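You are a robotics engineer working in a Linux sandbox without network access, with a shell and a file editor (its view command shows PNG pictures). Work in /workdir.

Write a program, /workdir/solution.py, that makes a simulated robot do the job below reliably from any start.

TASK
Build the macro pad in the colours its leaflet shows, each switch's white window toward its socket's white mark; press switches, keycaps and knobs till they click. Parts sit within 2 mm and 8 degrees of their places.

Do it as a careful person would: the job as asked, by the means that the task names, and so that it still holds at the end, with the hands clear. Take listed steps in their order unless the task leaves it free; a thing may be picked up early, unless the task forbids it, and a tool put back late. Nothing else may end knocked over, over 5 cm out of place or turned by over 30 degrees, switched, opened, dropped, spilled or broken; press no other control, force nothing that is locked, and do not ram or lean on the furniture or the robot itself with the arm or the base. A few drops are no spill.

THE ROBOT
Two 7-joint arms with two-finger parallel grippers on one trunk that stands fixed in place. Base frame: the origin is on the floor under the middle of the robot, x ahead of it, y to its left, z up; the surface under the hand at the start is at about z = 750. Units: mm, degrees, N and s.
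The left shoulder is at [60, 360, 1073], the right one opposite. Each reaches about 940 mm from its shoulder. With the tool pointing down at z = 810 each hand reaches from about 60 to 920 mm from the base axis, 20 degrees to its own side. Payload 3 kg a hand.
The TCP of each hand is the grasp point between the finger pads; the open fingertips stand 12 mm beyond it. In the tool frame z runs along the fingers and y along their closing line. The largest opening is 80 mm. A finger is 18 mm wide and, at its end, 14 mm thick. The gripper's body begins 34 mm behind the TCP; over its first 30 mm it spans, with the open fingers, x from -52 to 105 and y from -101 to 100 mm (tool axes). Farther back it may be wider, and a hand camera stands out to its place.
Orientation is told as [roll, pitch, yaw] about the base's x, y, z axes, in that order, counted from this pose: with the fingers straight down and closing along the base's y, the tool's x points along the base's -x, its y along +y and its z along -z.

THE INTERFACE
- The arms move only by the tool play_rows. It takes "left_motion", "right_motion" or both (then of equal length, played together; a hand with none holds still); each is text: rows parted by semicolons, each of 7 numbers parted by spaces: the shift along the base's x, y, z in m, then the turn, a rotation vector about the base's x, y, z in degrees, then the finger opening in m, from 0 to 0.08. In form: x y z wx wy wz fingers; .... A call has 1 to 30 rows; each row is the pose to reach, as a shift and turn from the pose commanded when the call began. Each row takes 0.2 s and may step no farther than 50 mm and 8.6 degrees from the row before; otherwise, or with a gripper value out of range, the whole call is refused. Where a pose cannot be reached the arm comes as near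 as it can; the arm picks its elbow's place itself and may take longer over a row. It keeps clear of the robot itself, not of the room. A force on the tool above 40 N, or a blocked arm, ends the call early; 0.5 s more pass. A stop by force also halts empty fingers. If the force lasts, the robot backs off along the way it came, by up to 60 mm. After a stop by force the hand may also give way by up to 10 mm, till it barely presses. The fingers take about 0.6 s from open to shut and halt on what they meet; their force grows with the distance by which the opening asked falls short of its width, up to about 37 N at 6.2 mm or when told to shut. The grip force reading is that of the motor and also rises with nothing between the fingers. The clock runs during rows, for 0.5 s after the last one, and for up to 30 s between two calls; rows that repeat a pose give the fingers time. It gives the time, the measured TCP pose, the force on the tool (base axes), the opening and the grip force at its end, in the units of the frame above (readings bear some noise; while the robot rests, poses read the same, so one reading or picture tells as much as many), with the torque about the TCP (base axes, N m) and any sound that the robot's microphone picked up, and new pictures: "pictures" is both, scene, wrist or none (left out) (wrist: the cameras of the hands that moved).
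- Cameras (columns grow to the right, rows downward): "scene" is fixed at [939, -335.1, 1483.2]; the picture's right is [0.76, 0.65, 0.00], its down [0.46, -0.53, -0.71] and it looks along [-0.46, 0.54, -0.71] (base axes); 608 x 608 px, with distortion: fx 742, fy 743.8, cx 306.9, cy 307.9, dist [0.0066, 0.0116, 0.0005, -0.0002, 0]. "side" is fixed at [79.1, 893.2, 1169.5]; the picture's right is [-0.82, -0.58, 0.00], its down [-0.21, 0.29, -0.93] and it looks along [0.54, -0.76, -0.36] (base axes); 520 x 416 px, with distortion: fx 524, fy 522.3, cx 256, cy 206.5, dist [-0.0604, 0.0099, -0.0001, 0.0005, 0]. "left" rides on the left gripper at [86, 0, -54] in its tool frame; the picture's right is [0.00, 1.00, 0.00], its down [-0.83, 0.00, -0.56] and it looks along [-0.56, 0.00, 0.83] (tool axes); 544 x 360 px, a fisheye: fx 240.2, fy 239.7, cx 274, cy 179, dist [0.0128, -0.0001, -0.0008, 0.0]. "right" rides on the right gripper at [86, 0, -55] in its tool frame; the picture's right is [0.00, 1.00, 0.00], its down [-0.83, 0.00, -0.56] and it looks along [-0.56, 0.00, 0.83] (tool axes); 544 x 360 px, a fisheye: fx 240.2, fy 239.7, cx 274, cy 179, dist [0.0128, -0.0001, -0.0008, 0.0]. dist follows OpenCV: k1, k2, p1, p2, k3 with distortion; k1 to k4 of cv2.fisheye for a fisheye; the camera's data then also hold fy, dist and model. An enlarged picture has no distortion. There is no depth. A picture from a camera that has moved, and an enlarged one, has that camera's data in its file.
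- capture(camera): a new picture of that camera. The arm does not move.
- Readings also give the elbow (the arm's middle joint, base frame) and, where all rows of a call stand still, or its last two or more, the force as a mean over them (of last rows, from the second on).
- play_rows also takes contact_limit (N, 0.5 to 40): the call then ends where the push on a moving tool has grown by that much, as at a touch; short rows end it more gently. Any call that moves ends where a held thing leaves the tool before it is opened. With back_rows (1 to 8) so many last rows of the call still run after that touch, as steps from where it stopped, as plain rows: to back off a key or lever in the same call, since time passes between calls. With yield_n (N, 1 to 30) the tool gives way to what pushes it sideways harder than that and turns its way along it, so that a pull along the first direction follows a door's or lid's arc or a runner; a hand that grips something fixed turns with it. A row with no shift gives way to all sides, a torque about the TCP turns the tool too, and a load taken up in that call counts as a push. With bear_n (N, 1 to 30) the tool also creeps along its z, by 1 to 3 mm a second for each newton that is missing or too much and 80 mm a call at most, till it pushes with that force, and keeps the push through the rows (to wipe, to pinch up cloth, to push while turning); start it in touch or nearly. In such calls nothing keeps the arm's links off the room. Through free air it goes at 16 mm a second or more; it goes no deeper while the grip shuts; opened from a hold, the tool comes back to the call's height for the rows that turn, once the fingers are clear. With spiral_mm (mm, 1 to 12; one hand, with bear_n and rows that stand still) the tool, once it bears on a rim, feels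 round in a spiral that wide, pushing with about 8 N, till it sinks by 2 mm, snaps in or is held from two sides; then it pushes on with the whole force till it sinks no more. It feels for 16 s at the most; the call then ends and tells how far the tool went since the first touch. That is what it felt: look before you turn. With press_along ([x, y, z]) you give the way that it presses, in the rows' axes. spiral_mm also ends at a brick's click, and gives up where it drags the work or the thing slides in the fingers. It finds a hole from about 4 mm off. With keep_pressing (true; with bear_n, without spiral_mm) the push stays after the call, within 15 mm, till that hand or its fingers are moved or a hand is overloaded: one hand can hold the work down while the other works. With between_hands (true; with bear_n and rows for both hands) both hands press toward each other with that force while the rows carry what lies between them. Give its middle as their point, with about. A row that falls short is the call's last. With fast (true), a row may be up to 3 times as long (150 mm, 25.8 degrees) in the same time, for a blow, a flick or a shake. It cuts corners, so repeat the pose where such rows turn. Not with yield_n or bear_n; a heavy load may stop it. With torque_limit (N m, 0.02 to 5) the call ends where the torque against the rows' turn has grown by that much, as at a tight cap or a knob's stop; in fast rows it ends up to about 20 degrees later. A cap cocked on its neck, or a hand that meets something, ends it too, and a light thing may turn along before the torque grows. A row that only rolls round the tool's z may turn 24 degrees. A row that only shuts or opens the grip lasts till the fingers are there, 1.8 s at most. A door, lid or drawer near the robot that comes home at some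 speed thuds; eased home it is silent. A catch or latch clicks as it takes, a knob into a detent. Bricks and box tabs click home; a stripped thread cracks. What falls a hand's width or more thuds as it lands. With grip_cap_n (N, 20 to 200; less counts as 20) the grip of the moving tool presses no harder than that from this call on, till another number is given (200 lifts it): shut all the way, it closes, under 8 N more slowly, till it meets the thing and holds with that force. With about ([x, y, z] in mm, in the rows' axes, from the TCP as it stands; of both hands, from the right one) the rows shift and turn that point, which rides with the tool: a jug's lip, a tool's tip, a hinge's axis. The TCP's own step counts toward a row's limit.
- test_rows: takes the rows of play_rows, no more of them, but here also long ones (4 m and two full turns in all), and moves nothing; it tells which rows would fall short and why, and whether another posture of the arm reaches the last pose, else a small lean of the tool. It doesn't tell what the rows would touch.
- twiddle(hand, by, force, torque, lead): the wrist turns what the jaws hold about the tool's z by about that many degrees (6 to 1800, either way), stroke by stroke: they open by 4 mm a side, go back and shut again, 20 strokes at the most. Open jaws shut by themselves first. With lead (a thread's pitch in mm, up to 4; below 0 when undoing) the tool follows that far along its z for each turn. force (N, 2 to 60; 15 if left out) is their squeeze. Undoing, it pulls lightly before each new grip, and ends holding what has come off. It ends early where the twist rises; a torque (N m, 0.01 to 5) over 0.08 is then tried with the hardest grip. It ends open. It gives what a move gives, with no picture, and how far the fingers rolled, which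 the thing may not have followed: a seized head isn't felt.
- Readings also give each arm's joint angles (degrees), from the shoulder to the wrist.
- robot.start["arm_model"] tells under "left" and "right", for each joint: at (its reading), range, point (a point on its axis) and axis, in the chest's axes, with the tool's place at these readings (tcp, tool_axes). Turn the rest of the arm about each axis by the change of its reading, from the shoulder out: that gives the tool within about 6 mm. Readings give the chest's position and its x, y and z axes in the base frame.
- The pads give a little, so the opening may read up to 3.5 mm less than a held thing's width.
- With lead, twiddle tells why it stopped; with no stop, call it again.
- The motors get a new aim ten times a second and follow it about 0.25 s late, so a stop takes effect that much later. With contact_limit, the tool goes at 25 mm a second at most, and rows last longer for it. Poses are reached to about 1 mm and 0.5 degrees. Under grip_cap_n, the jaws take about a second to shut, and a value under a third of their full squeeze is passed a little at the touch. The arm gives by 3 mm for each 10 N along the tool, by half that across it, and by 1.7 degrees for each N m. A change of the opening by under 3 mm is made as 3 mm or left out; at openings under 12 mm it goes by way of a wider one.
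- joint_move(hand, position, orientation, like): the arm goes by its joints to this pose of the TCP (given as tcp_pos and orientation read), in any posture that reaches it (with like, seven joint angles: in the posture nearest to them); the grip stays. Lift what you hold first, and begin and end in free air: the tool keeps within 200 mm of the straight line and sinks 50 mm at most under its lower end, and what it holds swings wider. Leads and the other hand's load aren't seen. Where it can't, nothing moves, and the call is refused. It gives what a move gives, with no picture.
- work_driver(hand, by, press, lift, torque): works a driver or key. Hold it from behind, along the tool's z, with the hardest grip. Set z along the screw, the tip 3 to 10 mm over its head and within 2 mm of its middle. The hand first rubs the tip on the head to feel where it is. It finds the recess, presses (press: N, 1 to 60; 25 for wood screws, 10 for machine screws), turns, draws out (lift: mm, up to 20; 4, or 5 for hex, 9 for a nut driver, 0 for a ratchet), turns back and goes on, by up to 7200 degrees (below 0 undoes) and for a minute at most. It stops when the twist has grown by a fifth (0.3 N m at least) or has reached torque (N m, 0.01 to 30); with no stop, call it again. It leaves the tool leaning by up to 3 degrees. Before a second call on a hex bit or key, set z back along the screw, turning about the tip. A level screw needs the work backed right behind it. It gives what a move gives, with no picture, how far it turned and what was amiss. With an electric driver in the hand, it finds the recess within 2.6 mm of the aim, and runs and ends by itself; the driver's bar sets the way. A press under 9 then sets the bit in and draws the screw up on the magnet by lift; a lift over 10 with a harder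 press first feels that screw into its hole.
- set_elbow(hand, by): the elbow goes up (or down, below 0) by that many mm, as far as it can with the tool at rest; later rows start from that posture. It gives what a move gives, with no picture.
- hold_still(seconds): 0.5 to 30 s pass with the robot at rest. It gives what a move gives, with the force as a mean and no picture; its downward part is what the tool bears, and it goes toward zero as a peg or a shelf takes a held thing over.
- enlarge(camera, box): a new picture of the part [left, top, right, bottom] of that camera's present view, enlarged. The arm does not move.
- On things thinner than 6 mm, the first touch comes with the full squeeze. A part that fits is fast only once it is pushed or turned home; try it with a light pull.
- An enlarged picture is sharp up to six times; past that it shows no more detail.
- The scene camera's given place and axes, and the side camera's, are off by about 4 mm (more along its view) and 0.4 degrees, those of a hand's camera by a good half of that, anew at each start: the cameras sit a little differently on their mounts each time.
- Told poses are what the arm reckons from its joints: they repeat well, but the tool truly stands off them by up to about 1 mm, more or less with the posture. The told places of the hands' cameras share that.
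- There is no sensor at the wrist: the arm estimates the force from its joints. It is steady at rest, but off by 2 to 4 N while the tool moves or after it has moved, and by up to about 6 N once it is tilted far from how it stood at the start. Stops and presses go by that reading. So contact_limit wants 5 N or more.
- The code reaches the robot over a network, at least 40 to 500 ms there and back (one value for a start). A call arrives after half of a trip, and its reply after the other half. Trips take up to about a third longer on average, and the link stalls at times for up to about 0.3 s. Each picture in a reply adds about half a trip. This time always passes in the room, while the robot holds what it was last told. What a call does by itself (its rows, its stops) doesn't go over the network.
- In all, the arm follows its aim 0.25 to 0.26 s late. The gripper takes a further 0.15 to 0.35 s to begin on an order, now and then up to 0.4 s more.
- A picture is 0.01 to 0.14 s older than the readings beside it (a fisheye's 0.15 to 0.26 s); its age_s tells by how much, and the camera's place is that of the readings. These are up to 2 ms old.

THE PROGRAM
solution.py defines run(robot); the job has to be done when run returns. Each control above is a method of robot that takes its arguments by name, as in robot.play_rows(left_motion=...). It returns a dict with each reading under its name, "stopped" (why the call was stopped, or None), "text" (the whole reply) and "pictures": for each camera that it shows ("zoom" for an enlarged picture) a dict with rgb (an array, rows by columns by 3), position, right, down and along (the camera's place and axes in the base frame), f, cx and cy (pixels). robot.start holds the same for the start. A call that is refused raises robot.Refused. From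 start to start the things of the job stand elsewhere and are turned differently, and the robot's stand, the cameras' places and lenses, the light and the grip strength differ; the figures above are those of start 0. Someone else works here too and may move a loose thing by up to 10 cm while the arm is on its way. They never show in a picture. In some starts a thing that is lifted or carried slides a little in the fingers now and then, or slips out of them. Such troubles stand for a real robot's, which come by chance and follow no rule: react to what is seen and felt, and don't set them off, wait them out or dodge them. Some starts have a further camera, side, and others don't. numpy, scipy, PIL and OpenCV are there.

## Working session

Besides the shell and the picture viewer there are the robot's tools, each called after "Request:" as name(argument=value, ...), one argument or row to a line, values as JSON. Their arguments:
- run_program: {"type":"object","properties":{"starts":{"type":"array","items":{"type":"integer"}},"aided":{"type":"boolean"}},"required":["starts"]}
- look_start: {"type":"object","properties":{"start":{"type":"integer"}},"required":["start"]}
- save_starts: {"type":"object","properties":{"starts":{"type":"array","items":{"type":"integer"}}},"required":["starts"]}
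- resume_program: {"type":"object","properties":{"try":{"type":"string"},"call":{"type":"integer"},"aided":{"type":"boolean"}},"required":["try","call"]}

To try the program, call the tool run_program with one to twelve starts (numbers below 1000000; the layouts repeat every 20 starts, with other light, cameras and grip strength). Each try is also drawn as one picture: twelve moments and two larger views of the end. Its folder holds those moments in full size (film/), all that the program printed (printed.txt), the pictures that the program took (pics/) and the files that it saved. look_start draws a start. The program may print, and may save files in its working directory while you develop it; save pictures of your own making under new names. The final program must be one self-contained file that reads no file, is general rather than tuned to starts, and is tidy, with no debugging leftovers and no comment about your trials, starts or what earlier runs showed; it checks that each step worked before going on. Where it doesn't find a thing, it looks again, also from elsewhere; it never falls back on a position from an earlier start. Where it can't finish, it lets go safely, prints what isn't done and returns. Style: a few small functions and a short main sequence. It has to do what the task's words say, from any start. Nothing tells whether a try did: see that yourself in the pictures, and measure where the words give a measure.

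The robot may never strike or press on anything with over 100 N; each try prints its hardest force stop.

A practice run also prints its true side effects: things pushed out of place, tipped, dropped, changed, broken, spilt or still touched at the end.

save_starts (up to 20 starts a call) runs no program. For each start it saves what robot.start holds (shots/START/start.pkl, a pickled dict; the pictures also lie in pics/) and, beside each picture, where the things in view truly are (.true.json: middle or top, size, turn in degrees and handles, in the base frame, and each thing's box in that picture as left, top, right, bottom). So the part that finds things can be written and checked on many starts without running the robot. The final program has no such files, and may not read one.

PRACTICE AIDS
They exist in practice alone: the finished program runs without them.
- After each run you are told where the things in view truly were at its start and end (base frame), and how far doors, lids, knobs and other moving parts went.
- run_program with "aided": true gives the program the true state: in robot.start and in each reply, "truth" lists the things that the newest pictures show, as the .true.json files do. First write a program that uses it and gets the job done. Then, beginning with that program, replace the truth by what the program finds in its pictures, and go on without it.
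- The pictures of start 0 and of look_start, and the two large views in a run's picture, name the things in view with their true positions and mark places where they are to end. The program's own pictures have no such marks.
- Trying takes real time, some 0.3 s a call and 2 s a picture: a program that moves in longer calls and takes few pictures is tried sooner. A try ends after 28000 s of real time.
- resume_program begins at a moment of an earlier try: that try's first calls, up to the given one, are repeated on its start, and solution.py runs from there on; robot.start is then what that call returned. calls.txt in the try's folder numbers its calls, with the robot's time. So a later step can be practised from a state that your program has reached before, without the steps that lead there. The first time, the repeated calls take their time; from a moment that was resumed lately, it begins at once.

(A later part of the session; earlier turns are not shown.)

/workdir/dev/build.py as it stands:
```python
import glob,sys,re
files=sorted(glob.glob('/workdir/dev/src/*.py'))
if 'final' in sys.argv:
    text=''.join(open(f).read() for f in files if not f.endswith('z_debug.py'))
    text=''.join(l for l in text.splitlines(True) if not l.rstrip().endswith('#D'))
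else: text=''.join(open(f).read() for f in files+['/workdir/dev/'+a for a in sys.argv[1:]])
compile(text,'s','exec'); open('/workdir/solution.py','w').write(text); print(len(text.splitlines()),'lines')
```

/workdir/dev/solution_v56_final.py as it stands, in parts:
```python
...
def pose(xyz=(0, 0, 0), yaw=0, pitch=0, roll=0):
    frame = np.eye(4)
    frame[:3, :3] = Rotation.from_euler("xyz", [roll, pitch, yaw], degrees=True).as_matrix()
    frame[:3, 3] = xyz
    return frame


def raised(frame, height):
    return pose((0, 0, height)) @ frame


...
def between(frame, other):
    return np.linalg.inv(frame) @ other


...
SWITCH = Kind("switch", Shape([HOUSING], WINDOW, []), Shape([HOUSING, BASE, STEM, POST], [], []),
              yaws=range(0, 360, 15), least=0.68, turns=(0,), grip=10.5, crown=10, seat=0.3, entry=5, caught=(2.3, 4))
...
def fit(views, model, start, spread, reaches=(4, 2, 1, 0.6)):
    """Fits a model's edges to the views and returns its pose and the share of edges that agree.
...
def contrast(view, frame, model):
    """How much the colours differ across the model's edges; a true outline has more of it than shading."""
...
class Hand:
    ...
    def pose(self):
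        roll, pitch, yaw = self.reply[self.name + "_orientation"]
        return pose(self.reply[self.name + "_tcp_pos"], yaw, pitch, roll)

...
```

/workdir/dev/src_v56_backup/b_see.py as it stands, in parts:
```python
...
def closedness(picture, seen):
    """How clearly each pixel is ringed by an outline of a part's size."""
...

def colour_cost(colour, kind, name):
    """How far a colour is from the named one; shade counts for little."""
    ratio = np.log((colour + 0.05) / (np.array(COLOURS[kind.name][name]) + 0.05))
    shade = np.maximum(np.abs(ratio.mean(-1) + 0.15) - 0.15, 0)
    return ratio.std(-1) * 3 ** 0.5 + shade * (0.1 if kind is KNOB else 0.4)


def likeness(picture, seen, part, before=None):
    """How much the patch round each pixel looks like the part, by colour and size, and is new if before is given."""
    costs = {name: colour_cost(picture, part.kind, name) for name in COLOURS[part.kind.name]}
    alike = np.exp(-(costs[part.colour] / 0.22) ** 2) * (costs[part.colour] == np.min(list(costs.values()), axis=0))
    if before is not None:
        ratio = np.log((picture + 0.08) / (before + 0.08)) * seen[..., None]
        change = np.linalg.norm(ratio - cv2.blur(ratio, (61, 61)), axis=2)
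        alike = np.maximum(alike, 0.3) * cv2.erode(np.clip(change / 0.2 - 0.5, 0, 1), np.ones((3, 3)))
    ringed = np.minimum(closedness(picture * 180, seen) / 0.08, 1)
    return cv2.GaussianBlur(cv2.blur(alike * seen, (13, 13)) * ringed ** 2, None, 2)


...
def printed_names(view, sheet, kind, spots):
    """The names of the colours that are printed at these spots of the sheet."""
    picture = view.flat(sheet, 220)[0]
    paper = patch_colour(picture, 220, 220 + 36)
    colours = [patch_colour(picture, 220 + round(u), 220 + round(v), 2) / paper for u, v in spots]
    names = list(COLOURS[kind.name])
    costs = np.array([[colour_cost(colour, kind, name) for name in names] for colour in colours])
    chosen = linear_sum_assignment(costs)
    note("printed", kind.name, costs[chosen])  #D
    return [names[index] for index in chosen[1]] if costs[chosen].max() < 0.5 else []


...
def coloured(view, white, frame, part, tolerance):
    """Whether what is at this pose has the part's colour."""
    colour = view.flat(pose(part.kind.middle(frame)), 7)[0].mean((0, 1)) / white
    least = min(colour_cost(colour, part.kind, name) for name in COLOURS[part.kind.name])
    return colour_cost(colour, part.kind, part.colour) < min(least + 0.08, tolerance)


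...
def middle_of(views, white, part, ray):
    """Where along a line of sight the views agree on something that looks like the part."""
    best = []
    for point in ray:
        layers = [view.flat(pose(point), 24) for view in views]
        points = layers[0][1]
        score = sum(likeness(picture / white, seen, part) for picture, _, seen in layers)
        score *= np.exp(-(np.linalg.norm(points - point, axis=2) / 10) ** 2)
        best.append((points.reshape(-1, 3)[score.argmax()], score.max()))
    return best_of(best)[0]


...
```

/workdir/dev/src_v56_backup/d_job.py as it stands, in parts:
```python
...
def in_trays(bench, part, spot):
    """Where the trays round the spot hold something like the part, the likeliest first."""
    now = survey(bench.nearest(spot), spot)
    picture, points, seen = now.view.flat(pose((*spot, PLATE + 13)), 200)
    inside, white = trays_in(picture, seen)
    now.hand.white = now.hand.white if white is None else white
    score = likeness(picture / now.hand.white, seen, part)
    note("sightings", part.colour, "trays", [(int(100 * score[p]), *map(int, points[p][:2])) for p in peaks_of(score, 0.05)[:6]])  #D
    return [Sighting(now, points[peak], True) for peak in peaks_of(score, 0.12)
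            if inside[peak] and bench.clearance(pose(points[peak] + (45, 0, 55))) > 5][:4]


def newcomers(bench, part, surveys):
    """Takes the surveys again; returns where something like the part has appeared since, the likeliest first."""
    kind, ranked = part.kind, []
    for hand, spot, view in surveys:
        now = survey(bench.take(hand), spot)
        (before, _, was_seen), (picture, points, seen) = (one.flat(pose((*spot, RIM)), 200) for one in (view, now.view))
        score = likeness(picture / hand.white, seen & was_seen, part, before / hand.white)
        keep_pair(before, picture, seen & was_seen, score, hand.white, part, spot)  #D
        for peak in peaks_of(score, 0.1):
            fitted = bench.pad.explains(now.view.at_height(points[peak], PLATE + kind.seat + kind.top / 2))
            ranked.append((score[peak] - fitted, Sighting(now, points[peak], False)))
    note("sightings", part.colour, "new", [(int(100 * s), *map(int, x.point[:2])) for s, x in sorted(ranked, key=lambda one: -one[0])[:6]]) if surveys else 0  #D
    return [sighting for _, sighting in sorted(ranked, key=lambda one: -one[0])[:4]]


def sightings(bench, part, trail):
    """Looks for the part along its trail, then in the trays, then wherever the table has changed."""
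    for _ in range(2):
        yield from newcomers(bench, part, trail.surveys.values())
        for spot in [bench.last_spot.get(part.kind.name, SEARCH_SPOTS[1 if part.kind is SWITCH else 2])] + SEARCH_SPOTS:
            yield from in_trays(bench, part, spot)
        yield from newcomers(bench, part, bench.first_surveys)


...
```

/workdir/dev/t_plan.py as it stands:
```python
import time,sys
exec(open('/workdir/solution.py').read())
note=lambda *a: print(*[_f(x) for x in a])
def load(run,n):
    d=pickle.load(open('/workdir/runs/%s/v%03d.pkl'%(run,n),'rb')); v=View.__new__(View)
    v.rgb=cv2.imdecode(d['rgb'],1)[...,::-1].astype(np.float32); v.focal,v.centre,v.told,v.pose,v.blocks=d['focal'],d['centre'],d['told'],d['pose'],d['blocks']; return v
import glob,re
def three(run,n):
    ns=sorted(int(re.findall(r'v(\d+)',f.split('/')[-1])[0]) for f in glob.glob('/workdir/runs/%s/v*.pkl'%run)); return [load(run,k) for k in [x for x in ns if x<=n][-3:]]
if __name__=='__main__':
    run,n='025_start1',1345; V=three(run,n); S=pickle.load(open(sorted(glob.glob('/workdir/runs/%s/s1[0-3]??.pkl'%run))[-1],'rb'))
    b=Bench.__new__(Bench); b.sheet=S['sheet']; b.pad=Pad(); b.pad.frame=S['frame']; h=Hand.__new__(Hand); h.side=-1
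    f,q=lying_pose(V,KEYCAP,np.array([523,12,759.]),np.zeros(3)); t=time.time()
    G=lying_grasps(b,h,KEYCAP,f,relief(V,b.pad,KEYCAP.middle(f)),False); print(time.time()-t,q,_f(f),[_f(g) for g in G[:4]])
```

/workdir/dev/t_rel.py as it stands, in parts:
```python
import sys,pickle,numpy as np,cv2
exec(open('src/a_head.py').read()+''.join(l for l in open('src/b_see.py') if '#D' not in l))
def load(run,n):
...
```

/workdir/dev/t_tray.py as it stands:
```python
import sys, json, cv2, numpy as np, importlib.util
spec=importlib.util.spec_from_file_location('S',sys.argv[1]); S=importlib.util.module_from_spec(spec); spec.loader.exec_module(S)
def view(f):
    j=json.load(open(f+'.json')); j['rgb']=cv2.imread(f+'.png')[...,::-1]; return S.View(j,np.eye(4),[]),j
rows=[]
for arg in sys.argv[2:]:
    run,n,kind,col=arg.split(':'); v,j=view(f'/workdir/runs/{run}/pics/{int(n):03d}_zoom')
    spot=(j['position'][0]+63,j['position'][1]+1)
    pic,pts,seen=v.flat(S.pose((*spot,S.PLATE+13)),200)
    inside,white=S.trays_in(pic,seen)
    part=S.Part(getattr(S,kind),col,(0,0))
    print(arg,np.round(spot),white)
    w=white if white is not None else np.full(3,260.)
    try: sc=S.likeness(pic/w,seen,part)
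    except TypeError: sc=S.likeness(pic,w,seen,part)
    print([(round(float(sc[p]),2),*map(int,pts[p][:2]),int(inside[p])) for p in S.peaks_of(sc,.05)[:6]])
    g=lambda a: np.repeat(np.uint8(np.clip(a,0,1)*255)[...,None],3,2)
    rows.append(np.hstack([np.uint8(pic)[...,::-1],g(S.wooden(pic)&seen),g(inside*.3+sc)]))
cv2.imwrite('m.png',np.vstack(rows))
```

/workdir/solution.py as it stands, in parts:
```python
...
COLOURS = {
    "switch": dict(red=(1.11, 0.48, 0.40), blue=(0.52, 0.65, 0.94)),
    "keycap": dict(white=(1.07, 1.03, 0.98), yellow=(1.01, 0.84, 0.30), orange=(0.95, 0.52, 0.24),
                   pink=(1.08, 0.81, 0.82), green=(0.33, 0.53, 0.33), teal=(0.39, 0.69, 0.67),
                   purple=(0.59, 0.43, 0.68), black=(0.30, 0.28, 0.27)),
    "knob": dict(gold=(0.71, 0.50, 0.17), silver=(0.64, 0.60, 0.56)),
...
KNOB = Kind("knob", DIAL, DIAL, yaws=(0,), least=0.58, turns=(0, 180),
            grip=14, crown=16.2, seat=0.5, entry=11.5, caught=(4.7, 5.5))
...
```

View /workdir/dev/m.png

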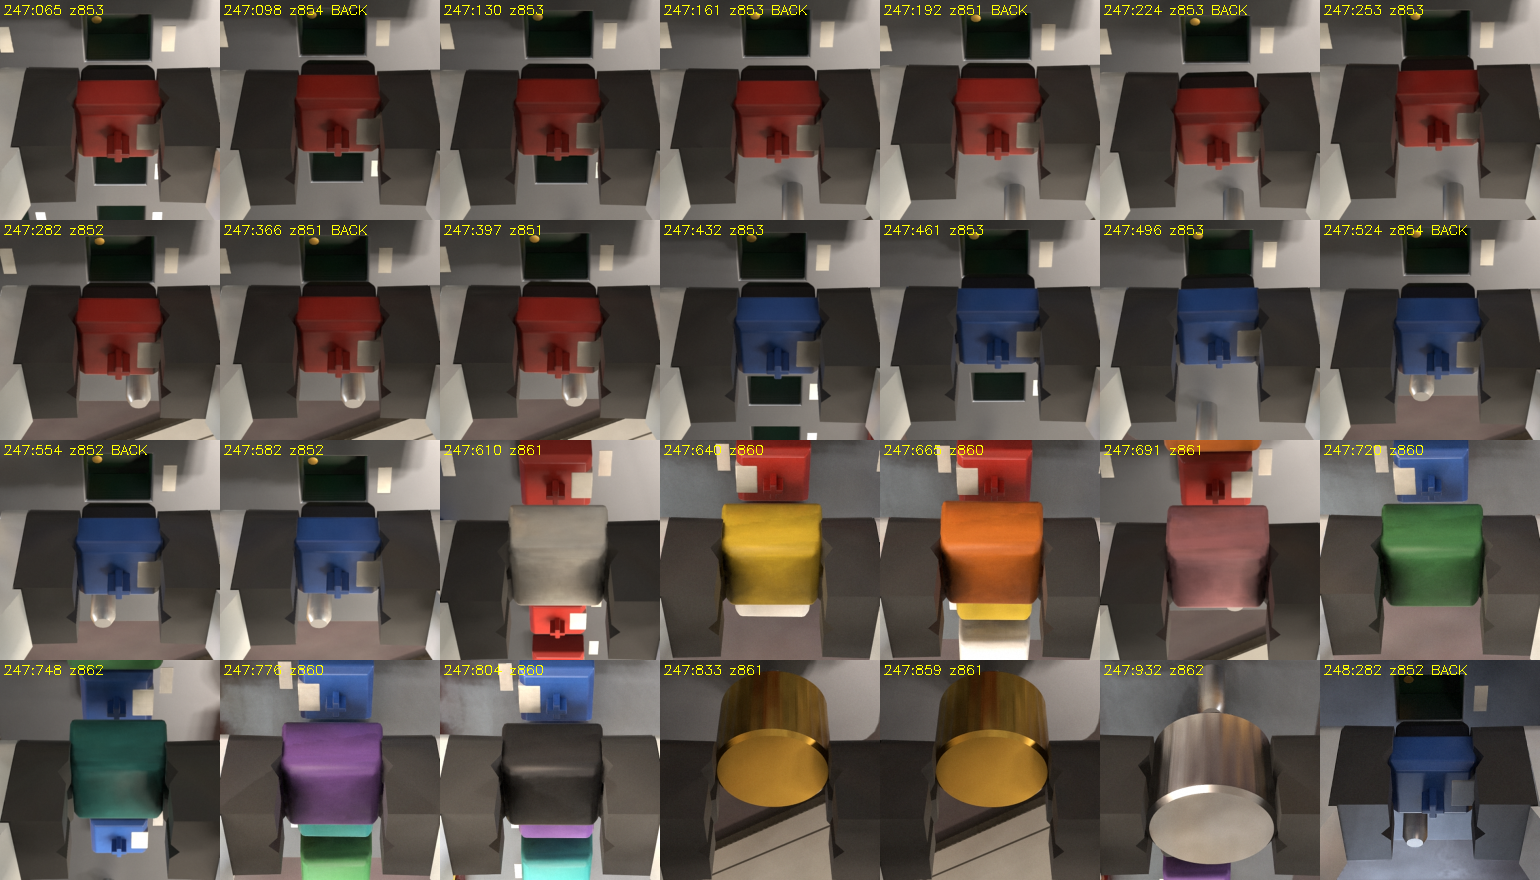

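```bash
cd /workdir/dev && ls t_*.py | tr '\n' ' '; echo; ls ../runs | sed 's/_start.*//' | uniq -c | tail -18 | tr '\n' ';'; echo; for d in ../runs/04[0-5]_*; do echo $d $(ls $d | wc -l) $(grep -c "in hand" $d/log.txt 2>/dev/null); done; diff solution_v55_final.py solution_v56_final.py 2>/dev/null | head -90
```

```text
t_236.py t_any.py t_blob.py t_cal.py t_cal2.py t_clear.py t_col.py t_col2.py t_con.py t_f1.py t_f2.py t_f3.py t_f4.py t_f5.py t_f6.py t_fallen.py t_find.py t_fine.py t_fine2.py t_gold.py t_held.py t_knob.py t_leaf.py t_lock.py t_mid.py t_mont_drop.py t_out.py t_pair.py t_pl2.py t_plan.py t_rel.py t_relief.py t_rival.py t_rival2.py t_rough.py t_shape.py t_show.py t_tray.py t_twist.py t_up.py t_up2.py 
      1 029;      1 030;     12 031;      6 032;      1 033;      1 034;      6 035;      1 036;      1 037;      1 038;     12 039;      1 040;      1 041;      1 042;      1 043;      1 044;      1 045;     12 046;
../runs/040_start240 7
../runs/041_start242 7
../runs/042_start236 7
../runs/043_start236 7 0
../runs/044_start236 10 0
../runs/045_start236 463 18
136c136
< class Kind(namedtuple("Kind", "name standing lying yaws least turns grip seat entry crown")):
---
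> class Kind(namedtuple("Kind", "name standing lying yaws least turns grip crown seat entry caught")):
140c140,141
<     grip and crown are above its underside, seat is above the plate, and entry is above the seat.
---
>     grip and crown are above its underside and seat is above the plate. Above the seat, entry is where it meets the
>     rim, and caught is where it counts as in, at the first try and at the last.
174,178c175,179
<               yaws=range(0, 360, 15), least=0.68, turns=(0,), grip=10.5, seat=0.3, entry=5, crown=10)
< KEYCAP = Kind("keycap", CAP, CAP,
<               yaws=range(0, 90, 15), least=0.63, turns=(0, 180), grip=13.5, seat=6.8, entry=4, crown=9.9)
< KNOB = Kind("knob", DIAL, DIAL,
<             yaws=(0,), least=0.58, turns=(0, 180), grip=14, seat=0.5, entry=11.5, crown=16.2)
---
>               yaws=range(0, 360, 15), least=0.68, turns=(0,), grip=10.5, crown=10, seat=0.3, entry=5, caught=(2.3, 4))
> KEYCAP = Kind("keycap", CAP, CAP, yaws=range(0, 90, 15), least=0.63, turns=(0, 180),
>               grip=13.5, crown=9.9, seat=6.8, entry=4, caught=(2.3, 3))
> KNOB = Kind("knob", DIAL, DIAL, yaws=(0,), least=0.58, turns=(0, 180),
>             grip=14, crown=16.2, seat=0.5, entry=11.5, caught=(4.7, 5.5))
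1028,1029c1029,1030
< def pose_in_hand(hand, kind, held):
<     """Measures how the part sits in the fingers, where it may have slid; None for a switch that shows no window."""
---
> def pose_in_hand(hand, kind, held, trusted):
>     """Measures how the part sits in the fingers, where it may have slid; else keeps its pose if trusted, or None."""
1036c1037
<     return None if kind is SWITCH else held
---
>     return held if trusted else None
1047c1048
<     for most in np.linspace(2.3, min(kind.entry - 1, 4), 5):
---
>     for most in np.linspace(*kind.caught, 5):
1061c1062
<     kind = part.kind
---
>     kind, trusted = part.kind, part.kind is not SWITCH
1072c1073
<         measured, hand.clicked = pose_in_hand(hand, kind, held), False
---
>         measured, hand.clicked = pose_in_hand(hand, kind, held, trusted), False
1076a1078
>         trusted = False
1084c1086
<     hand.move(raised(top, 8), step=10, rest=0)
---
>     hand.move(raised(top, 9), step=10, rest=0)
```

```bash
cd /workdir/dev && cat t_held.py | head -50; python - <<'EOF'
import glob,re,numpy as np
for d in sorted(glob.glob('/workdir/runs/0[234]*_start*/log.txt')):
    kind=None;q=[]
    for l in open(d):
        if '=====' in l: kind=l.split()[3]
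        if ' in hand ' in l and kind=='switch': q.append(float(l.split()[-2]))
    if len(q)>=6: print(d.split('/')[-2][:3]+d.split('/')[-2][9:].rjust(4), f"{min(q):.2f}/{np.median(q):.2f}", end=' | ')
EOF
```

```text
from t_plan import *
import re
K=dict(switch=SWITCH,keycap=KEYCAP,knob=KNOB); num=lambda s:[float(x) for x in re.findall(r'-?\d+\.?\d*',s)]
R=[]
def power(view,frame,model):
    P,F,N,ok=find_edges(view,frame,model.edges(between(frame,view.pose)[:3,3]),.8)
    n=N/np.linalg.norm(N,axis=1,keepdims=True)**2*.5
    c=view.colours(np.stack([F+n,F-n],1)); return np.median(np.linalg.norm(np.log((c[:,0]+15)/(c[:,1]+15)),axis=1)), np.minimum(np.linalg.norm(np.log((c[:,0]+15)/(c[:,1]+15)),axis=1),.3).mean()
for f in sorted(glob.glob('/workdir/runs/0[23]*_start*/log.txt')):
    run=f.split('/')[3]; L=open(f).read().splitlines()
    if run<'021': continue
    for i,l in enumerate(L):
        if '=====' in l: kind=K[l.split()[3]]; col=l.split()[2]
        if ' in hand ' not in l: continue
        n=int(l.split()[0][1:]); d=num(l.split('hand')[1])
        try: fr=pickle.load(open('/workdir/runs/%s/f%03d_held.pkl'%(run,n),'rb'))
        except Exception: continue
        start=fr@np.linalg.inv(pose(d[:3],d[5],d[4],d[3])); v=load(run,n)
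        t=[num(x.split(kind.name)[1])[0] for x in L[i+1:i+6] if ' TOUCH ' in x]
        fits=[fit([v],kind.standing,raised(start,-s),[.3,.3,1,0,.7],(1.2,.8)) for s in (0,1.5,3,4.5,6)]
        R.append((run,n,col,kind.name,d[2],t[0] if t else None,[(between(start,a)[2,3],q,*power(v,a,kind.standing)) for a,q in fits]))
pickle.dump(R,open('held.pkl','wb'))
021   1 0.80/0.84 | 021  10 0.70/0.75 | 021   3 0.75/0.79 | 021   7 0.83/0.85 | 022 100 0.75/0.82 | 022 102 0.82/0.85 | 022 106 0.80/0.84 | 022 109 0.85/0.86 | 022 112 0.72/0.76 | 022 113 0.81/0.83 | 022 114 0.80/0.84 | 022 115 0.85/0.86 | 022 116 0.76/0.81 | 022 117 0.86/0.89 | 022 118 0.82/0.84 | 022 119 0.72/0.84 | 025   1 0.80/0.84 | 025  10 0.71/0.81 | 025  11 0.78/0.84 | 025   3 0.77/0.81 | 025   4 0.75/0.79 | 025   5 0.79/0.81 | 025   7 0.75/0.82 | 025   8 0.78/0.83 | 027   1 0.73/0.80 | 027  10 0.70/0.78 | 027 204 0.78/0.84 | 027   5 0.80/0.81 | 028  11 0.78/0.82 | 028   2 0.79/0.81 | 028 204 0.77/0.84 | 028   3 0.53/0.79 | 028   6 0.76/0.84 | 028   7 0.78/0.81 | 028   8 0.81/0.81 | 028   9 0.83/0.89 | 031 220 0.83/0.85 | 031 221 0.79/0.83 | 031 222 0.76/0.82 | 031 223 0.77/0.81 | 031 224 0.80/0.85 | 031 225 0.84/0.85 | 031 226 0.82/0.86 | 031 227 0.75/0.81 | 031 228 0.79/0.82 | 031 229 0.83/0.84 | 031 230 0.78/0.83 | 031 231 0.75/0.82 | 032 312 0.78/0.81 | 032 314 0.81/0.82 | 032 315 0.73/0.80 | 032 317 0.78/0.82 | 032 318 0.74/0.81 | 035 300 0.69/0.76 | 035 303 0.72/0.83 | 035 305 0.82/0.84 | 035 308 0.75/0.81 | 035 310 0.76/0.81 | 035 313 0.76/0.83 | 045 236 0.82/0.83 | 
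```

```bash
cd /workdir/dev && python - <<'EOF'
import re
def sub(f,pairs):
    s=open(f).read()
    for a,b in pairs:
        assert s.count(a)==1,(a,s.count(a)); s=s.replace(a,b)
    open(f,'w').write(s)
sub('src/b_see.py',[
('''def colour_cost(colour, kind, name):
    """How far a colour is from the named one; shade counts for little."""
    ratio = np.log((colour + 0.05) / (np.array(COLOURS[kind.name][name]) + 0.05))
''','''def colour_cost(colour, white, kind, name):
    """How far a colour is from the named one. Shade counts for little, and metal may glare past the camera's range."""
    ratio = np.log((colour / white + 0.05) / (np.array(COLOURS[kind.name][name]) + 0.05))
    if kind is KNOB:
        ratio = np.where(colour > 248, ratio.max(-1, keepdims=True), ratio)
'''),
('def likeness(picture, seen, part, before=None):','def likeness(picture, white, seen, part, before=None):'),
('costs = {name: colour_cost(picture, part.kind, name)','costs = {name: colour_cost(picture, white, part.kind, name)'),
('ratio = np.log((picture + 0.08) / (before + 0.08)) * seen','ratio = np.log((picture / white + 0.08) / (before / white + 0.08)) * seen'),
('closedness(picture * 180, seen)','closedness(picture / white * 180, seen)'),
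('220 + round(v), 2) / paper for u, v in spots]','220 + round(v), 2) for u, v in spots]'),
('[[colour_cost(colour, kind, name) for name in names]','[[colour_cost(colour, paper, kind, name) for name in names]'),
('''[0].mean((0, 1)) / white
    least = min(colour_cost(colour, part.kind, name) for name in COLOURS[part.kind.name])
    return colour_cost(colour, part.kind, part.colour) <''','''[0].mean((0, 1))
    least = min(colour_cost(colour, white, part.kind, name) for name in COLOURS[part.kind.name])
    return colour_cost(colour, white, part.kind, part.colour) <'''),
('sum(likeness(picture / white, seen, part)','sum(likeness(picture, white, seen, part)'),
])
sub('src/d_job.py',[
('likeness(picture / now.hand.white, seen, part)','likeness(picture, now.hand.white, seen, part)'),
('likeness(picture / hand.white, seen & was_seen, part, before / hand.white)','likeness(picture, hand.white, seen & was_seen, part, before)'),
('''    """Looks for the part along its trail, then in the trays, then wherever the table has changed."""
    for _ in range(2):
''','''    """Looks for the part along its trail, in the trays and wherever the table has changed; then from elsewhere."""
    for aside in ((0, 0), (-90, 60), (30, -90)):
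'''),
('yield from in_trays(bench, part, spot)','yield from in_trays(bench, part, np.add(spot, aside))'),
])
EOF
python build.py && cp ../solution.py cur.py && python t_tray.py cur.py 046_start251:553:KNOB:gold 046_start251:553:KNOB:silver && cat t_gold.py | head -40
```

```text
1243 lines
046_start251:553:KNOB:gold [ 560. -170.] [301.79 298.78 311.4 ]
[(0.78, 517, -131, 1), (0.41, 706, -107, 0), (0.06, 512, -351, 0)]
046_start251:553:KNOB:silver [ 560. -170.] [301.79 298.78 311.4 ]
[(0.98, 569, -131, 1), (0.94, 686, -293, 0), (0.91, 673, -106, 0), (0.91, 531, -334, 0), (0.91, 511, -333, 0), (0.9, 571, -335, 0)]
import json,glob,sys,re,pickle,numpy as np,cv2
exec(open('solution_v56_final.py').read())
np.set_printoptions(suppress=True,precision=2)
def load(f):
    j=json.load(open(f[:-3]+'json')); j['rgb']=cv2.imread(f)[...,::-1]; return View(j,np.eye(4),[])
out=[]; tiles=[]
for d in sorted(glob.glob('../runs/0[234]*_start*')):
    fs=sorted(glob.glob(d+'/pics/*zoom.png'),key=lambda f:int(f.split('/')[-1].split('_')[0]))
    if len(fs)<110: continue
    pat=''.join('S' if json.load(open(f[:-3]+'json'))['position'][2]>1050 else '.' for f in fs)
    if not pat.endswith('.SS....SS....') or 'is built' not in open(d+'/printed.txt').read(): continue
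    for name,i in (('gold',-11),('silver',-5)):
        s,g=load(fs[i]),load(fs[i+1]); pt=g.pose[:3,3]+(86-45,0,-110); f,q=rough_pose(g,KNOB,pt)
        p,pts,seen=s.flat(pose((pt[0]-20,pt[1]+40,PLATE+13)),200); white=trays_in(p,seen)[1]
        pic,_,seen=s.flat(pose(pt),30); sc=likeness(pic/white,seen,Part(KNOB,name,0))[24:37,24:37].max(); cs=pic[26:35,26:35].mean((0,1))
        cg=g.flat(pose(KNOB.middle(f)),7)[0].mean((0,1)); out.append((d[8:],name,sc,cs,cg,white,q,fs[i],fs[i+1],pt))
pickle.dump(out,open('gold.pkl','wb'))
for name in ('gold','silver'):
    L=[o for o in out if o[1]==name]; print(name,len(L),'survey',np.sort([o[2] for o in L])[:12],'q',np.sort([o[6] for o in L])[:6])
    C=lambda o:[float(colour_cost(o[4]/o[5],KNOB,n)) for n in ('gold','silver')]
    for o in sorted(L,key=lambda o:-C(o)[name=='silver'])[:6]: print('  ',o[0],o[4].round(),o[5].round(),np.array(C(o)))
    for o in sorted(L,key=lambda o:o[2])[:4]: print('  S',o[0],round(o[2],2),o[3].round(),o[5].round())
    print('  brightest glance',[o[4].round() for o in sorted(L,key=lambda o:-o[4].sum())[:4]])
```

```bash
cd /workdir/dev && sed -i 's/((0, 0), (-90, 60), (30, -90))/((0, 0), (-90, 60), (-30, -90))/' src/d_job.py && python build.py
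```

```text
1243 lines
```

Request:
run_program(
  starts=[247,248,251],
)

```text
start 247: the program ran to its end; ended at 948 s after 578 calls; force stops 1, the hardest at 40 N; side effects: none; picture: runs/047_start247/film.png
truly, at the start (base frame, mm): macro pad case middle [507.0, 134.0, 767.0], turned -37.0 degrees; red key switch middle [571.0, 430.0, 788.0], turned -90.0 degrees; white keycap middle [519.0, -86.0, 779.0], turned -90.0 degrees; red key switch middle [519.0, 380.0, 788.0], turned -90.0 degrees; yellow keycap middle [571.0, -135.0, 779.0], turned -90.0 degrees; red key switch middle [571.0, 330.0, 788.0], turned -90.0 degrees; orange keycap middle [519.0, -184.0, 779.0], turned -90.0 degrees; red key switch middle [519.0, 280.0, 788.0], turned -90.0 degrees; pink keycap middle [571.0, -37.0, 779.0], turned -90.0 degrees; blue key switch middle [519.0, 430.0, 788.0], turned -90.0 degrees; green keycap middle [571.0, -184.0, 779.0], turned -90.0 degrees; blue key switch middle [571.0, 380.0, 788.0], turned -90.0 degrees; teal keycap middle [519.0, -37.0, 779.0], turned -90.0 degrees; blue key switch middle [519.0, 330.0, 788.0], turned -90.0 degrees; purple keycap middle [571.0, -86.0, 779.0], turned -90.0 degrees; blue key switch middle [571.0, 280.0, 788.0], turned -90.0 degrees
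truly, at the end (base frame, mm): macro pad case middle [507.0, 134.0, 767.0], turned -37.0 degrees; red key switch middle [491.0, 168.0, 774.0], turned -37.0 degrees; white keycap middle [469.0, 184.0, 784.0], turned -127.0 degrees; red key switch middle [469.0, 184.0, 774.0], turned -36.0 degrees; yellow keycap middle [491.0, 168.0, 784.0], turned 54.0 degrees; red key switch middle [513.0, 152.0, 774.0], turned -37.0 degrees; orange keycap middle [513.0, 152.0, 784.0], turned -37.0 degrees; red key switch middle [534.0, 136.0, 774.0], turned -37.0 degrees; pink keycap middle [534.0, 136.0, 784.0], turned -127.0 degrees; blue key switch middle [448.0, 155.0, 774.0], turned -37.0 degrees; green keycap middle [448.0, 155.0, 784.0], turned -36.0 degrees; blue key switch middle [491.0, 123.0, 774.0], turned -37.0 degrees; teal keycap middle [470.0, 139.0, 784.0], turned -36.0 degrees; blue key switch middle [470.0, 139.0, 774.0], turned -37.0 degrees; purple keycap middle [491.0, 123.0, 784.0], turned 53.0 degrees; blue key switch middle [513.0, 107.0, 774.0], turned -37.0 degrees
The macro pad is built.

start 248: the program ran to its end; ended at 991 s after 521 calls; force stops 0; side effects: none; picture: runs/047_start248/film.png
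truly, at the start (base frame, mm): macro pad case middle [492.0, 81.0, 767.0], turned -106.0 degrees; red key switch middle [571.0, 380.0, 788.0], turned -90.0 degrees; white keycap middle [519.0, -136.0, 779.0], turned -90.0 degrees; red key switch middle [519.0, 330.0, 788.0], turned -90.0 degrees; yellow keycap middle [571.0, -185.0, 779.0], turned -90.0 degrees; red key switch middle [571.0, 280.0, 788.0], turned -90.0 degrees; orange keycap middle [519.0, -234.0, 779.0], turned -90.0 degrees; red key switch middle [519.0, 230.0, 788.0], turned -90.0 degrees; pink keycap middle [571.0, -87.0, 779.0], turned -90.0 degrees; blue key switch middle [519.0, 380.0, 788.0], turned -90.0 degrees; green keycap middle [571.0, -234.0, 779.0], turned -90.0 degrees; blue key switch middle [571.0, 330.0, 788.0], turned -90.0 degrees; teal keycap middle [519.0, -87.0, 779.0], turned -90.0 degrees; blue key switch middle [519.0, 280.0, 788.0], turned -90.0 degrees; purple keycap middle [571.0, -136.0, 779.0], turned -90.0 degrees; blue key switch middle [571.0, 230.0, 788.0], turned -90.0 degrees
truly, at the end (base frame, mm): macro pad case middle [493.0, 80.0, 767.0], turned -106.0 degrees; red key switch middle [519.0, 107.0, 774.0], turned -106.0 degrees; white keycap middle [527.0, 133.0, 784.0], turned -17.0 degrees; red key switch middle [527.0, 133.0, 774.0], turned -106.0 degrees; yellow keycap middle [519.0, 107.0, 784.0], turned -16.0 degrees; red key switch middle [512.0, 81.0, 774.0], turned -107.0 degrees; orange keycap middle [512.0, 81.0, 784.0], turned -107.0 degrees; red key switch middle [504.0, 55.0, 774.0], turned -106.0 degrees; pink keycap middle [504.0, 55.0, 784.0], turned -16.0 degrees; blue key switch middle [470.0, 65.0, 774.0], turned -106.0 degrees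; green keycap middle [492.0, 143.0, 784.0], turned -106.0 degrees; blue key switch middle [492.0, 143.0, 774.0], turned -107.0 degrees; teal keycap middle [485.0, 117.0, 784.0], turned -106.0 degrees; blue key switch middle [485.0, 117.0, 774.0], turned -106.0 degrees; purple keycap middle [477.0, 91.0, 784.0], turned -16.0 degrees; blue key switch middle [477.0, 91.0, 774.0], turned -106.0 degrees
The macro pad is built.

start 251: the program ran to its end; ended at 940 s after 558 calls; force stops 0; side effects: none; picture: runs/047_start251/film.png
truly, at the start (base frame, mm): macro pad case middle [500.0, 233.0, 767.0], turned 77.0 degrees; red key switch middle [571.0, 530.0, 788.0], turned -90.0 degrees; white keycap middle [519.0, 14.0, 779.0], turned -90.0 degrees; red key switch middle [519.0, 480.0, 788.0], turned -90.0 degrees; yellow keycap middle [571.0, -35.0, 779.0], turned -90.0 degrees; red key switch middle [571.0, 430.0, 788.0], turned -90.0 degrees; orange keycap middle [519.0, -84.0, 779.0], turned -90.0 degrees; red key switch middle [519.0, 380.0, 788.0], turned -90.0 degrees; pink keycap middle [571.0, 63.0, 779.0], turned -90.0 degrees; blue key switch middle [519.0, 530.0, 788.0], turned -90.0 degrees; green keycap middle [571.0, -84.0, 779.0], turned -90.0 degrees; blue key switch middle [571.0, 480.0, 788.0], turned -90.0 degrees; teal keycap middle [519.0, 63.0, 779.0], turned -90.0 degrees; blue key switch middle [519.0, 430.0, 788.0], turned -90.0 degrees; purple keycap middle [571.0, 14.0, 779.0], turned -90.0 degrees; blue key switch middle [571.0, 380.0, 788.0], turned -90.0 degrees
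truly, at the end (base frame, mm): macro pad case middle [500.0, 234.0, 767.0], turned 77.0 degrees; red key switch middle [487.0, 259.0, 774.0], turned 77.0 degrees; white keycap middle [470.0, 180.0, 784.0], turned 167.0 degrees; red key switch middle [481.0, 232.0, 774.0], turned 77.0 degrees; yellow keycap middle [476.0, 206.0, 784.0], turned 168.0 degrees; red key switch middle [476.0, 206.0, 774.0], turned 77.0 degrees; orange keycap middle [481.0, 232.0, 784.0], turned 167.0 degrees; red key switch middle [470.0, 180.0, 774.0], turned 77.0 degrees; pink keycap middle [487.0, 259.0, 784.0], turned -102.0 degrees; blue key switch middle [505.0, 172.0, 774.0], turned 77.0 degrees; green keycap middle [505.0, 172.0, 784.0], turned -103.0 degrees; blue key switch middle [522.0, 251.0, 774.0], turned 77.0 degrees; teal keycap middle [511.0, 198.0, 784.0], turned -101.0 degrees; blue key switch middle [517.0, 224.0, 774.0], turned 77.0 degrees; purple keycap middle [517.0, 224.0, 784.0], turned -102.0 degrees; blue key switch middle [511.0, 198.0, 774.0], turned 77.0 degrees
The macro pad is built.
```

```bash
cd /workdir/runs && for s in 247 248 251; do echo == $s; grep -E "in hand|=====|DROP|MISSED|BLOCKED" 047_start$s/log.txt | grep -v "keycap" | awk '/=====/{printf "\n%s %s: ", $3,$4} !/=====/{printf "%s ", $0}' | cut -c1-110 | head -14; done; grep -n "stopped\|force" 047_start247/log.txt | grep -v contact_limit | cut -c1-260 | head -5
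```

```text
== 247

red switch: #50 in hand [0.15 0.45 -0.01|r-0.0 p0.5 y0.0] 0.83 14.80 
red switch: #79 in hand [0.11 0.34 -0.33|r0.0 p0.4 y-0.0] 0.81 14.80 
red switch: #106 in hand [0.17 0.40 -0.05|r0.0 p0.6 y0.0] 0.79 14.80 
red switch: #130 in hand [0.21 0.38 -0.38|r-0.0 p0.4 y-0.0] 0.82 14.80 
blue switch: #157 in hand [0.14 -0.03 -4.29|r-0.0 p0.3 y-0.0] 0.44 14.80 
blue switch: #185 in hand [0.17 0.25 -0.26|r-0.0 p0.5 y0.0] 0.81 14.80 
blue switch: #212 in hand [-0.09 0.50 0.56|r0.0 p-0.7 y0.0] 0.51 14.80 
blue switch: #241 in hand [0.17 0.27 0.16|r0.0 p0.5 y0.0] 0.79 14.80 
blue switch: #266 in hand [0.08 0.26 -0.69|r0.0 p0.2 y-0.0] 0.86 14.80 
blue switch: #291 in hand [0.13 0.26 -0.01|r-0.0 p0.4 y-0.0] 0.82 14.80 #319 in hand [-0.02 0.42 -0.15|r0.0 p-
gold knob: #538 in hand [-0.08 0.00 -0.32|r-0.0 p-1.0 y0.0] 0.88 21.30 
silver knob: #566 in hand [-0.03 0.14 0.03|r-0.0 p-1.1 y-0.0] 0.88 21.60 
== 248

red switch: #50 in hand [0.19 0.60 -0.60|r-0.0 p0.5 y-0.0] 0.76 14.40 
red switch: #77 in hand [0.26 0.42 -0.48|r0.0 p0.6 y0.0] 0.73 14.40 
red switch: #106 in hand [0.15 0.51 0.10|r0.0 p0.4 y0.0] 0.77 14.70 
red switch: #131 in hand [0.18 0.17 -0.12|r-0.0 p0.4 y-0.0] 0.79 14.60 
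blue switch: #158 in hand [0.17 0.44 -0.09|r0.0 p0.6 y-0.0] 0.74 14.40 
blue switch: #182 in hand [0.15 0.24 -0.16|r-0.0 p0.6 y-0.0] 0.78 14.60 
blue switch: #209 in hand [0.20 0.20 -0.51|r0.0 p0.6 y-0.0] 0.73 14.40 
blue switch: #237 in hand [0.10 0.16 -0.80|r-0.0 p0.4 y0.0] 0.72 14.20 #266 in hand [-0.06 0.32 -0.44|r0.0 p-0
gold knob: #482 in hand [-0.07 0.09 -0.09|r-0.0 p-0.9 y0.0] 0.86 21.10 
silver knob: #508 in hand [0.04 -0.01 0.50|r-0.0 p-0.6 y0.0] 0.88 21.10 
== 251

red switch: #53 in hand [-0.19 -0.13 -0.39|r0.0 p-0.1 y0.0] 0.81 14.80 
red switch: #79 in hand [-0.16 -0.18 -0.23|r-0.0 p0.1 y0.0] 0.84 14.80 
red switch: #113 in hand [-0.15 -0.15 -0.27|r0.0 p0.1 y0.0] 0.85 14.80 
red switch: #139 in hand [-0.08 -0.32 -0.17|r0.0 p0.0 y0.0] 0.87 14.80 
blue switch: #165 in hand [-0.09 -0.33 0.11|r0.0 p0.1 y0.0] 0.84 14.80 
blue switch: #193 in hand [-0.16 -0.09 -0.17|r0.0 p0.1 y0.0] 0.85 14.80 
blue switch: #221 in hand [-0.08 -0.27 -0.04|r0.0 p0.1 y-0.0] 0.85 14.80 
blue switch: #248 in hand [-0.12 -0.33 0.26|r0.0 p0.1 y0.0] 0.88 14.80 #283 in hand [-0.02 0.19 0.22|r0.0 p0.0
gold knob: #516 in hand [-0.04 0.23 0.28|r-0.0 p-0.8 y0.0] 0.88 21.20 
silver knob: #546 in hand [-0.05 0.15 -0.50|r-0.0 p-0.9 y0.0] 0.88 21.20 
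383:#326    . l t515 [469.40 184.50 802.20|r0.0 p-0.1 y-37.4] err [-0.8  1.  -1.4] gap 0.00 F [-1.2, -0.6, 2.1] {'bear_n': 22} ['heard: snap', 'stopped in row 3 (left hand): the force on the tool passed its limit at 40 N (the readings are from after the ']
```

```bash
cd /workdir/dev && head -20 t_plan.py && cat > t_h2.py <<'EOF'
from t_plan import *
import re
num=lambda s:[float(x) for x in re.findall(r'-?\d+\.?\d*',s)]
run='047_start247'; L=open(f'/workdir/runs/{run}/log.txt').read().splitlines(); T=[]
for n in (130,157,185,212):
    l=[x for x in L if x.startswith(f'#{n} in hand')][0]; d=num(l.split('hand')[1])
    fr=pickle.load(open('/workdir/runs/%s/f%03d_held.pkl'%(run,n),'rb')); start=fr@np.linalg.inv(pose(d[:3],d[5],d[4],d[3])); v=load(run,n)
    print(n,[x for x in L if ' held ' in x and int(x.split()[0][1:])<n][-1])
    for s in (-1.5,0,1.5,3,4.5,6):
        a,q=fit([v],SWITCH.standing,raised(start,-s),[.3,.3,1,0,.7],(1.2,.8)); print('   ',s,between(start,a)[:3,3],round(q,2),round(float(contrast(v,a,SWITCH.standing)),2))
    a,q=fit([v],SWITCH.standing,start,[1,1,1,0,.7],(2,1.2,.8)); print('   loose',between(start,a)[:3,3],round(q,2))
    im=cv2.imread(f'/workdir/runs/{run}/o{n:03d}_held.jpg'); T.append(cv2.resize(im,(400,400)))
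cv2.imwrite('m.png',np.hstack(T))
EOF
python t_h2.py
```

```text
import time,sys
exec(open('/workdir/solution.py').read())
note=lambda *a: print(*[_f(x) for x in a])
def load(run,n):
    d=pickle.load(open('/workdir/runs/%s/v%03d.pkl'%(run,n),'rb')); v=View.__new__(View)
    v.rgb=cv2.imdecode(d['rgb'],1)[...,::-1].astype(np.float32); v.focal,v.centre,v.told,v.pose,v.blocks=d['focal'],d['centre'],d['told'],d['pose'],d['blocks']; return v
import glob,re
def three(run,n):
    ns=sorted(int(re.findall(r'v(\d+)',f.split('/')[-1])[0]) for f in glob.glob('/workdir/runs/%s/v*.pkl'%run)); return [load(run,k) for k in [x for x in ns if x<=n][-3:]]
if __name__=='__main__':
    run,n='025_start1',1345; V=three(run,n); S=pickle.load(open(sorted(glob.glob('/workdir/runs/%s/s1[0-3]??.pkl'%run))[-1],'rb'))
    b=Bench.__new__(Bench); b.sheet=S['sheet']; b.pad=Pad(); b.pad.frame=S['frame']; h=Hand.__new__(Hand); h.side=-1
    f,q=lying_pose(V,KEYCAP,np.array([523,12,759.]),np.zeros(3)); t=time.time()
    G=lying_grasps(b,h,KEYCAP,f,relief(V,b.pad,KEYCAP.middle(f)),False); print(time.time()-t,q,_f(f),[_f(g) for g in G[:4]])
130 #125 held [0.41 0.20 -10.13|r-0.1 p-0.0 y-0.0] 14.80
    -1.5 [ 0.05  0.42 -0.25] 0.82 0.3
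    0 [ 0.14  0.37 -0.32] 0.82 0.3
    1.5 [ 0.21  0.38 -0.38] 0.82 0.3
    3 [-0.04  0.29 -2.42] 0.44 0.24
    4.5 [ 0.02 -0.   -4.65] 0.36 0.23
    6 [ 0.05  0.17 -5.75] 0.28 0.18
   loose [ 0.7   0.43 -0.7 ] 0.83
157 #152 held [-0.20 -0.77 -10.38|r-0.1 p0.1 y0.1] 14.80
    -1.5 [0.18 0.23 1.64] 0.72 0.28
    0 [-0.09  0.18  0.12] 0.43 0.23
    1.5 [ 0.05  0.17 -1.56] 0.45 0.23
    3 [ 0.15  0.21 -2.67] 0.44 0.21
    4.5 [ 0.01 -0.03 -4.78] 0.4 0.23
    6 [-0.03  0.12 -5.83] 0.35 0.2
   loose [1.49 0.33 0.8 ] 0.77
185 #180 held [-0.34 0.04 -10.25|r-0.2 p-0.0 y-0.1] 14.80
    -1.5 [0.12 0.16 2.28] 0.38 0.19
    0 [ 0.17  0.27 -0.26] 0.81 0.29
    1.5 [ 0.07  0.17 -1.09] 0.51 0.27
    3 [ 0.08  0.15 -2.34] 0.48 0.22
    4.5 [ 0.02  0.07 -4.58] 0.44 0.23
    6 [ 0.07 -0.14 -5.99] 0.28 0.24
   loose [ 0.92  0.33 -0.74] 0.84
212 #207 held [-0.12 0.04 -10.67|r-0.4 p-0.2 y0.0] 14.80
    -1.5 [0.16 0.64 2.17] 0.81 0.3
    0 [-0.09  0.54  0.61] 0.58 0.24
    1.5 [-0.05  0.47 -1.93] 0.54 0.21
    3 [ 0.1   0.27 -2.07] 0.56 0.22
    4.5 [ 0.04  0.25 -4.58] 0.43 0.19
    6 [-0.08  0.24 -6.85] 0.45 0.18
   loose [-0.64  0.79  0.7 ] 0.55
```

View /workdir/dev/m.png

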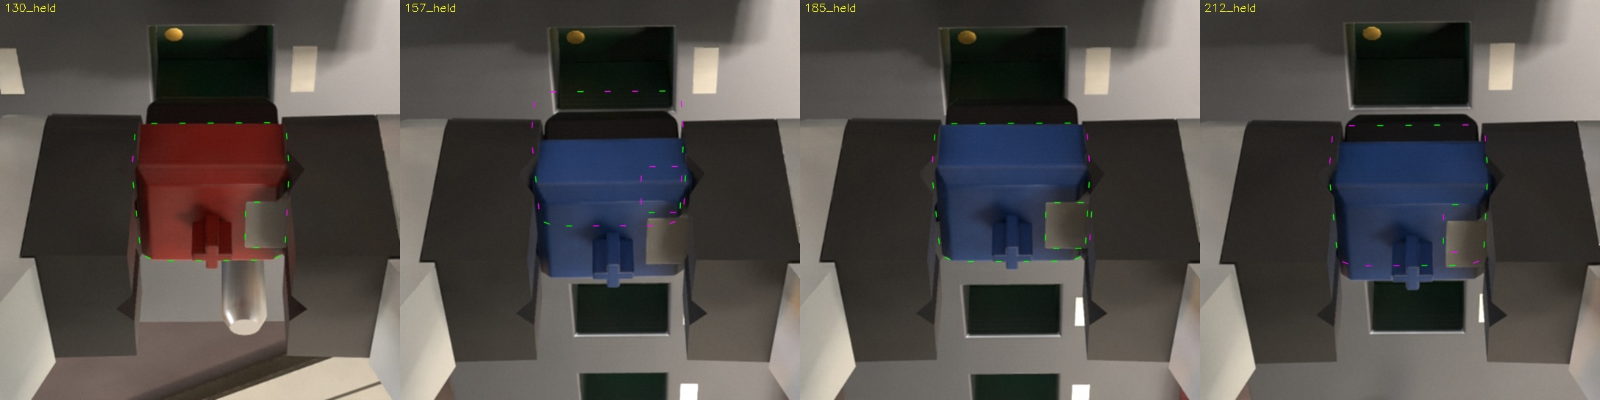

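```bash
cd /workdir/dev && cat > t_h3.py <<'EOF'
from t_plan import *
run='047_start247'
for n in (50,79,106,130,157,185,212,241,266,291):
    d=pickle.load(open('/workdir/runs/%s/v%03d.pkl'%(run,n),'rb')); print(n,_f(between(d['hand'],d['told'])))
EOF
python t_h3.py; sed -n '/^#14[5-9] /,/^#158 /p' ../runs/047_start247/log.txt | cut -c1-190
```

```text
#145    . l t232 [571.60 381.30 823.70|r0.1 p-0.1 y-90.7] err [-0.47  0.33 -0.3 ] gap 40.00 F [-0.7, 0.4, 1.4]  
#146    . l t233 [571.70 381.20 822.60|r0.1 p-0.1 y-90.7] err [-0.37  0.23  0.01] gap 40.00 F [-0.8, 0.7, 1.1] {'contact_limit': 10} 
#147 fine [572.15 380.98 785.62|r0.0 p0.0 y-90.1] 0.75
#148    . l t236 [571.50 380.90 808.80|r0.1 p-0.1 y-90.2] err [-0.65 -0.08  0.08] gap 19.00 F [0.1, -0.1, 1.4] {'contact_limit': 10} 
#149    . l t237 [571.50 380.90 808.80|r0.1 p-0.1 y-90.2] err [-1.3  -0.16  0.16] gap 19.00 F [0.3, 0.0, 1.5]  
#150    . l t238 [573.10 380.80 809.10|r0.1 p-0.1 y-90.2] err [-0.35 -0.34  0.54] gap 19.00 F [-0.7, -0.9, 0.8]  
#151    . l t240 [572.90 380.70 795.70|r0.1 p-0.1 y-90.2] err [-0.55 -0.44  0.12] gap 19.00 F [-0.6, 0.1, 2.0] {'contact_limit': 7} 
#152    . l t241 [572.90 380.80 796.00|r0.1 p-0.1 y-90.2] err [-0.55 -0.34  0.42] gap 14.80 F [-1.0, 0.3, 2.6] {'grip_cap_n': 200} 
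#152 held [-0.20 -0.77 -10.38|r-0.1 p0.1 y0.1] 14.80
#153    . l t242 [572.80 381.10 823.40|r0.0 p-0.1 y-90.2] err [-0.65 -0.04 -0.6 ] gap 14.80 F [-0.7, -0.5, 0.2]  
#154    . l t245 [448.00 155.00 827.10|r0.1 p0.2 y-37.9] err [-0.76 -0.1   0.02] gap 14.80 F [-1.8, 0.7, 0.3]  
#155 track [507.29 132.99 772.87|r0.0 p0.0 y-37.6] 0.85
#156    . l t247 [448.30 155.30 797.30|r0.1 p0.2 y-37.9] err [-0.61  0.12 -0.24] gap 14.80 F [0.1, -2.0, 1.2] {'contact_limit': 10} 
#157 in hand [0.14 -0.03 -4.29|r-0.0 p0.3 y-0.0] 0.44 14.80
#158    . l t248 [448.50 155.40 823.60|r0.1 p0.2 y-37.9] err [-0.41  0.22 -0.4 ] gap 14.80 F [-0.6, -1.2, -1.6]  Traceback (most recent call last):
  File "/workdir/dev/t_h3.py", line 4, in <module>
    d=pickle.load(open('/workdir/runs/%s/v%03d.pkl'%(run,n),'rb')); print(n,_f(between(d['hand'],d['told'])))
                                                                            ^^
NameError: name '_f' is not defined
```

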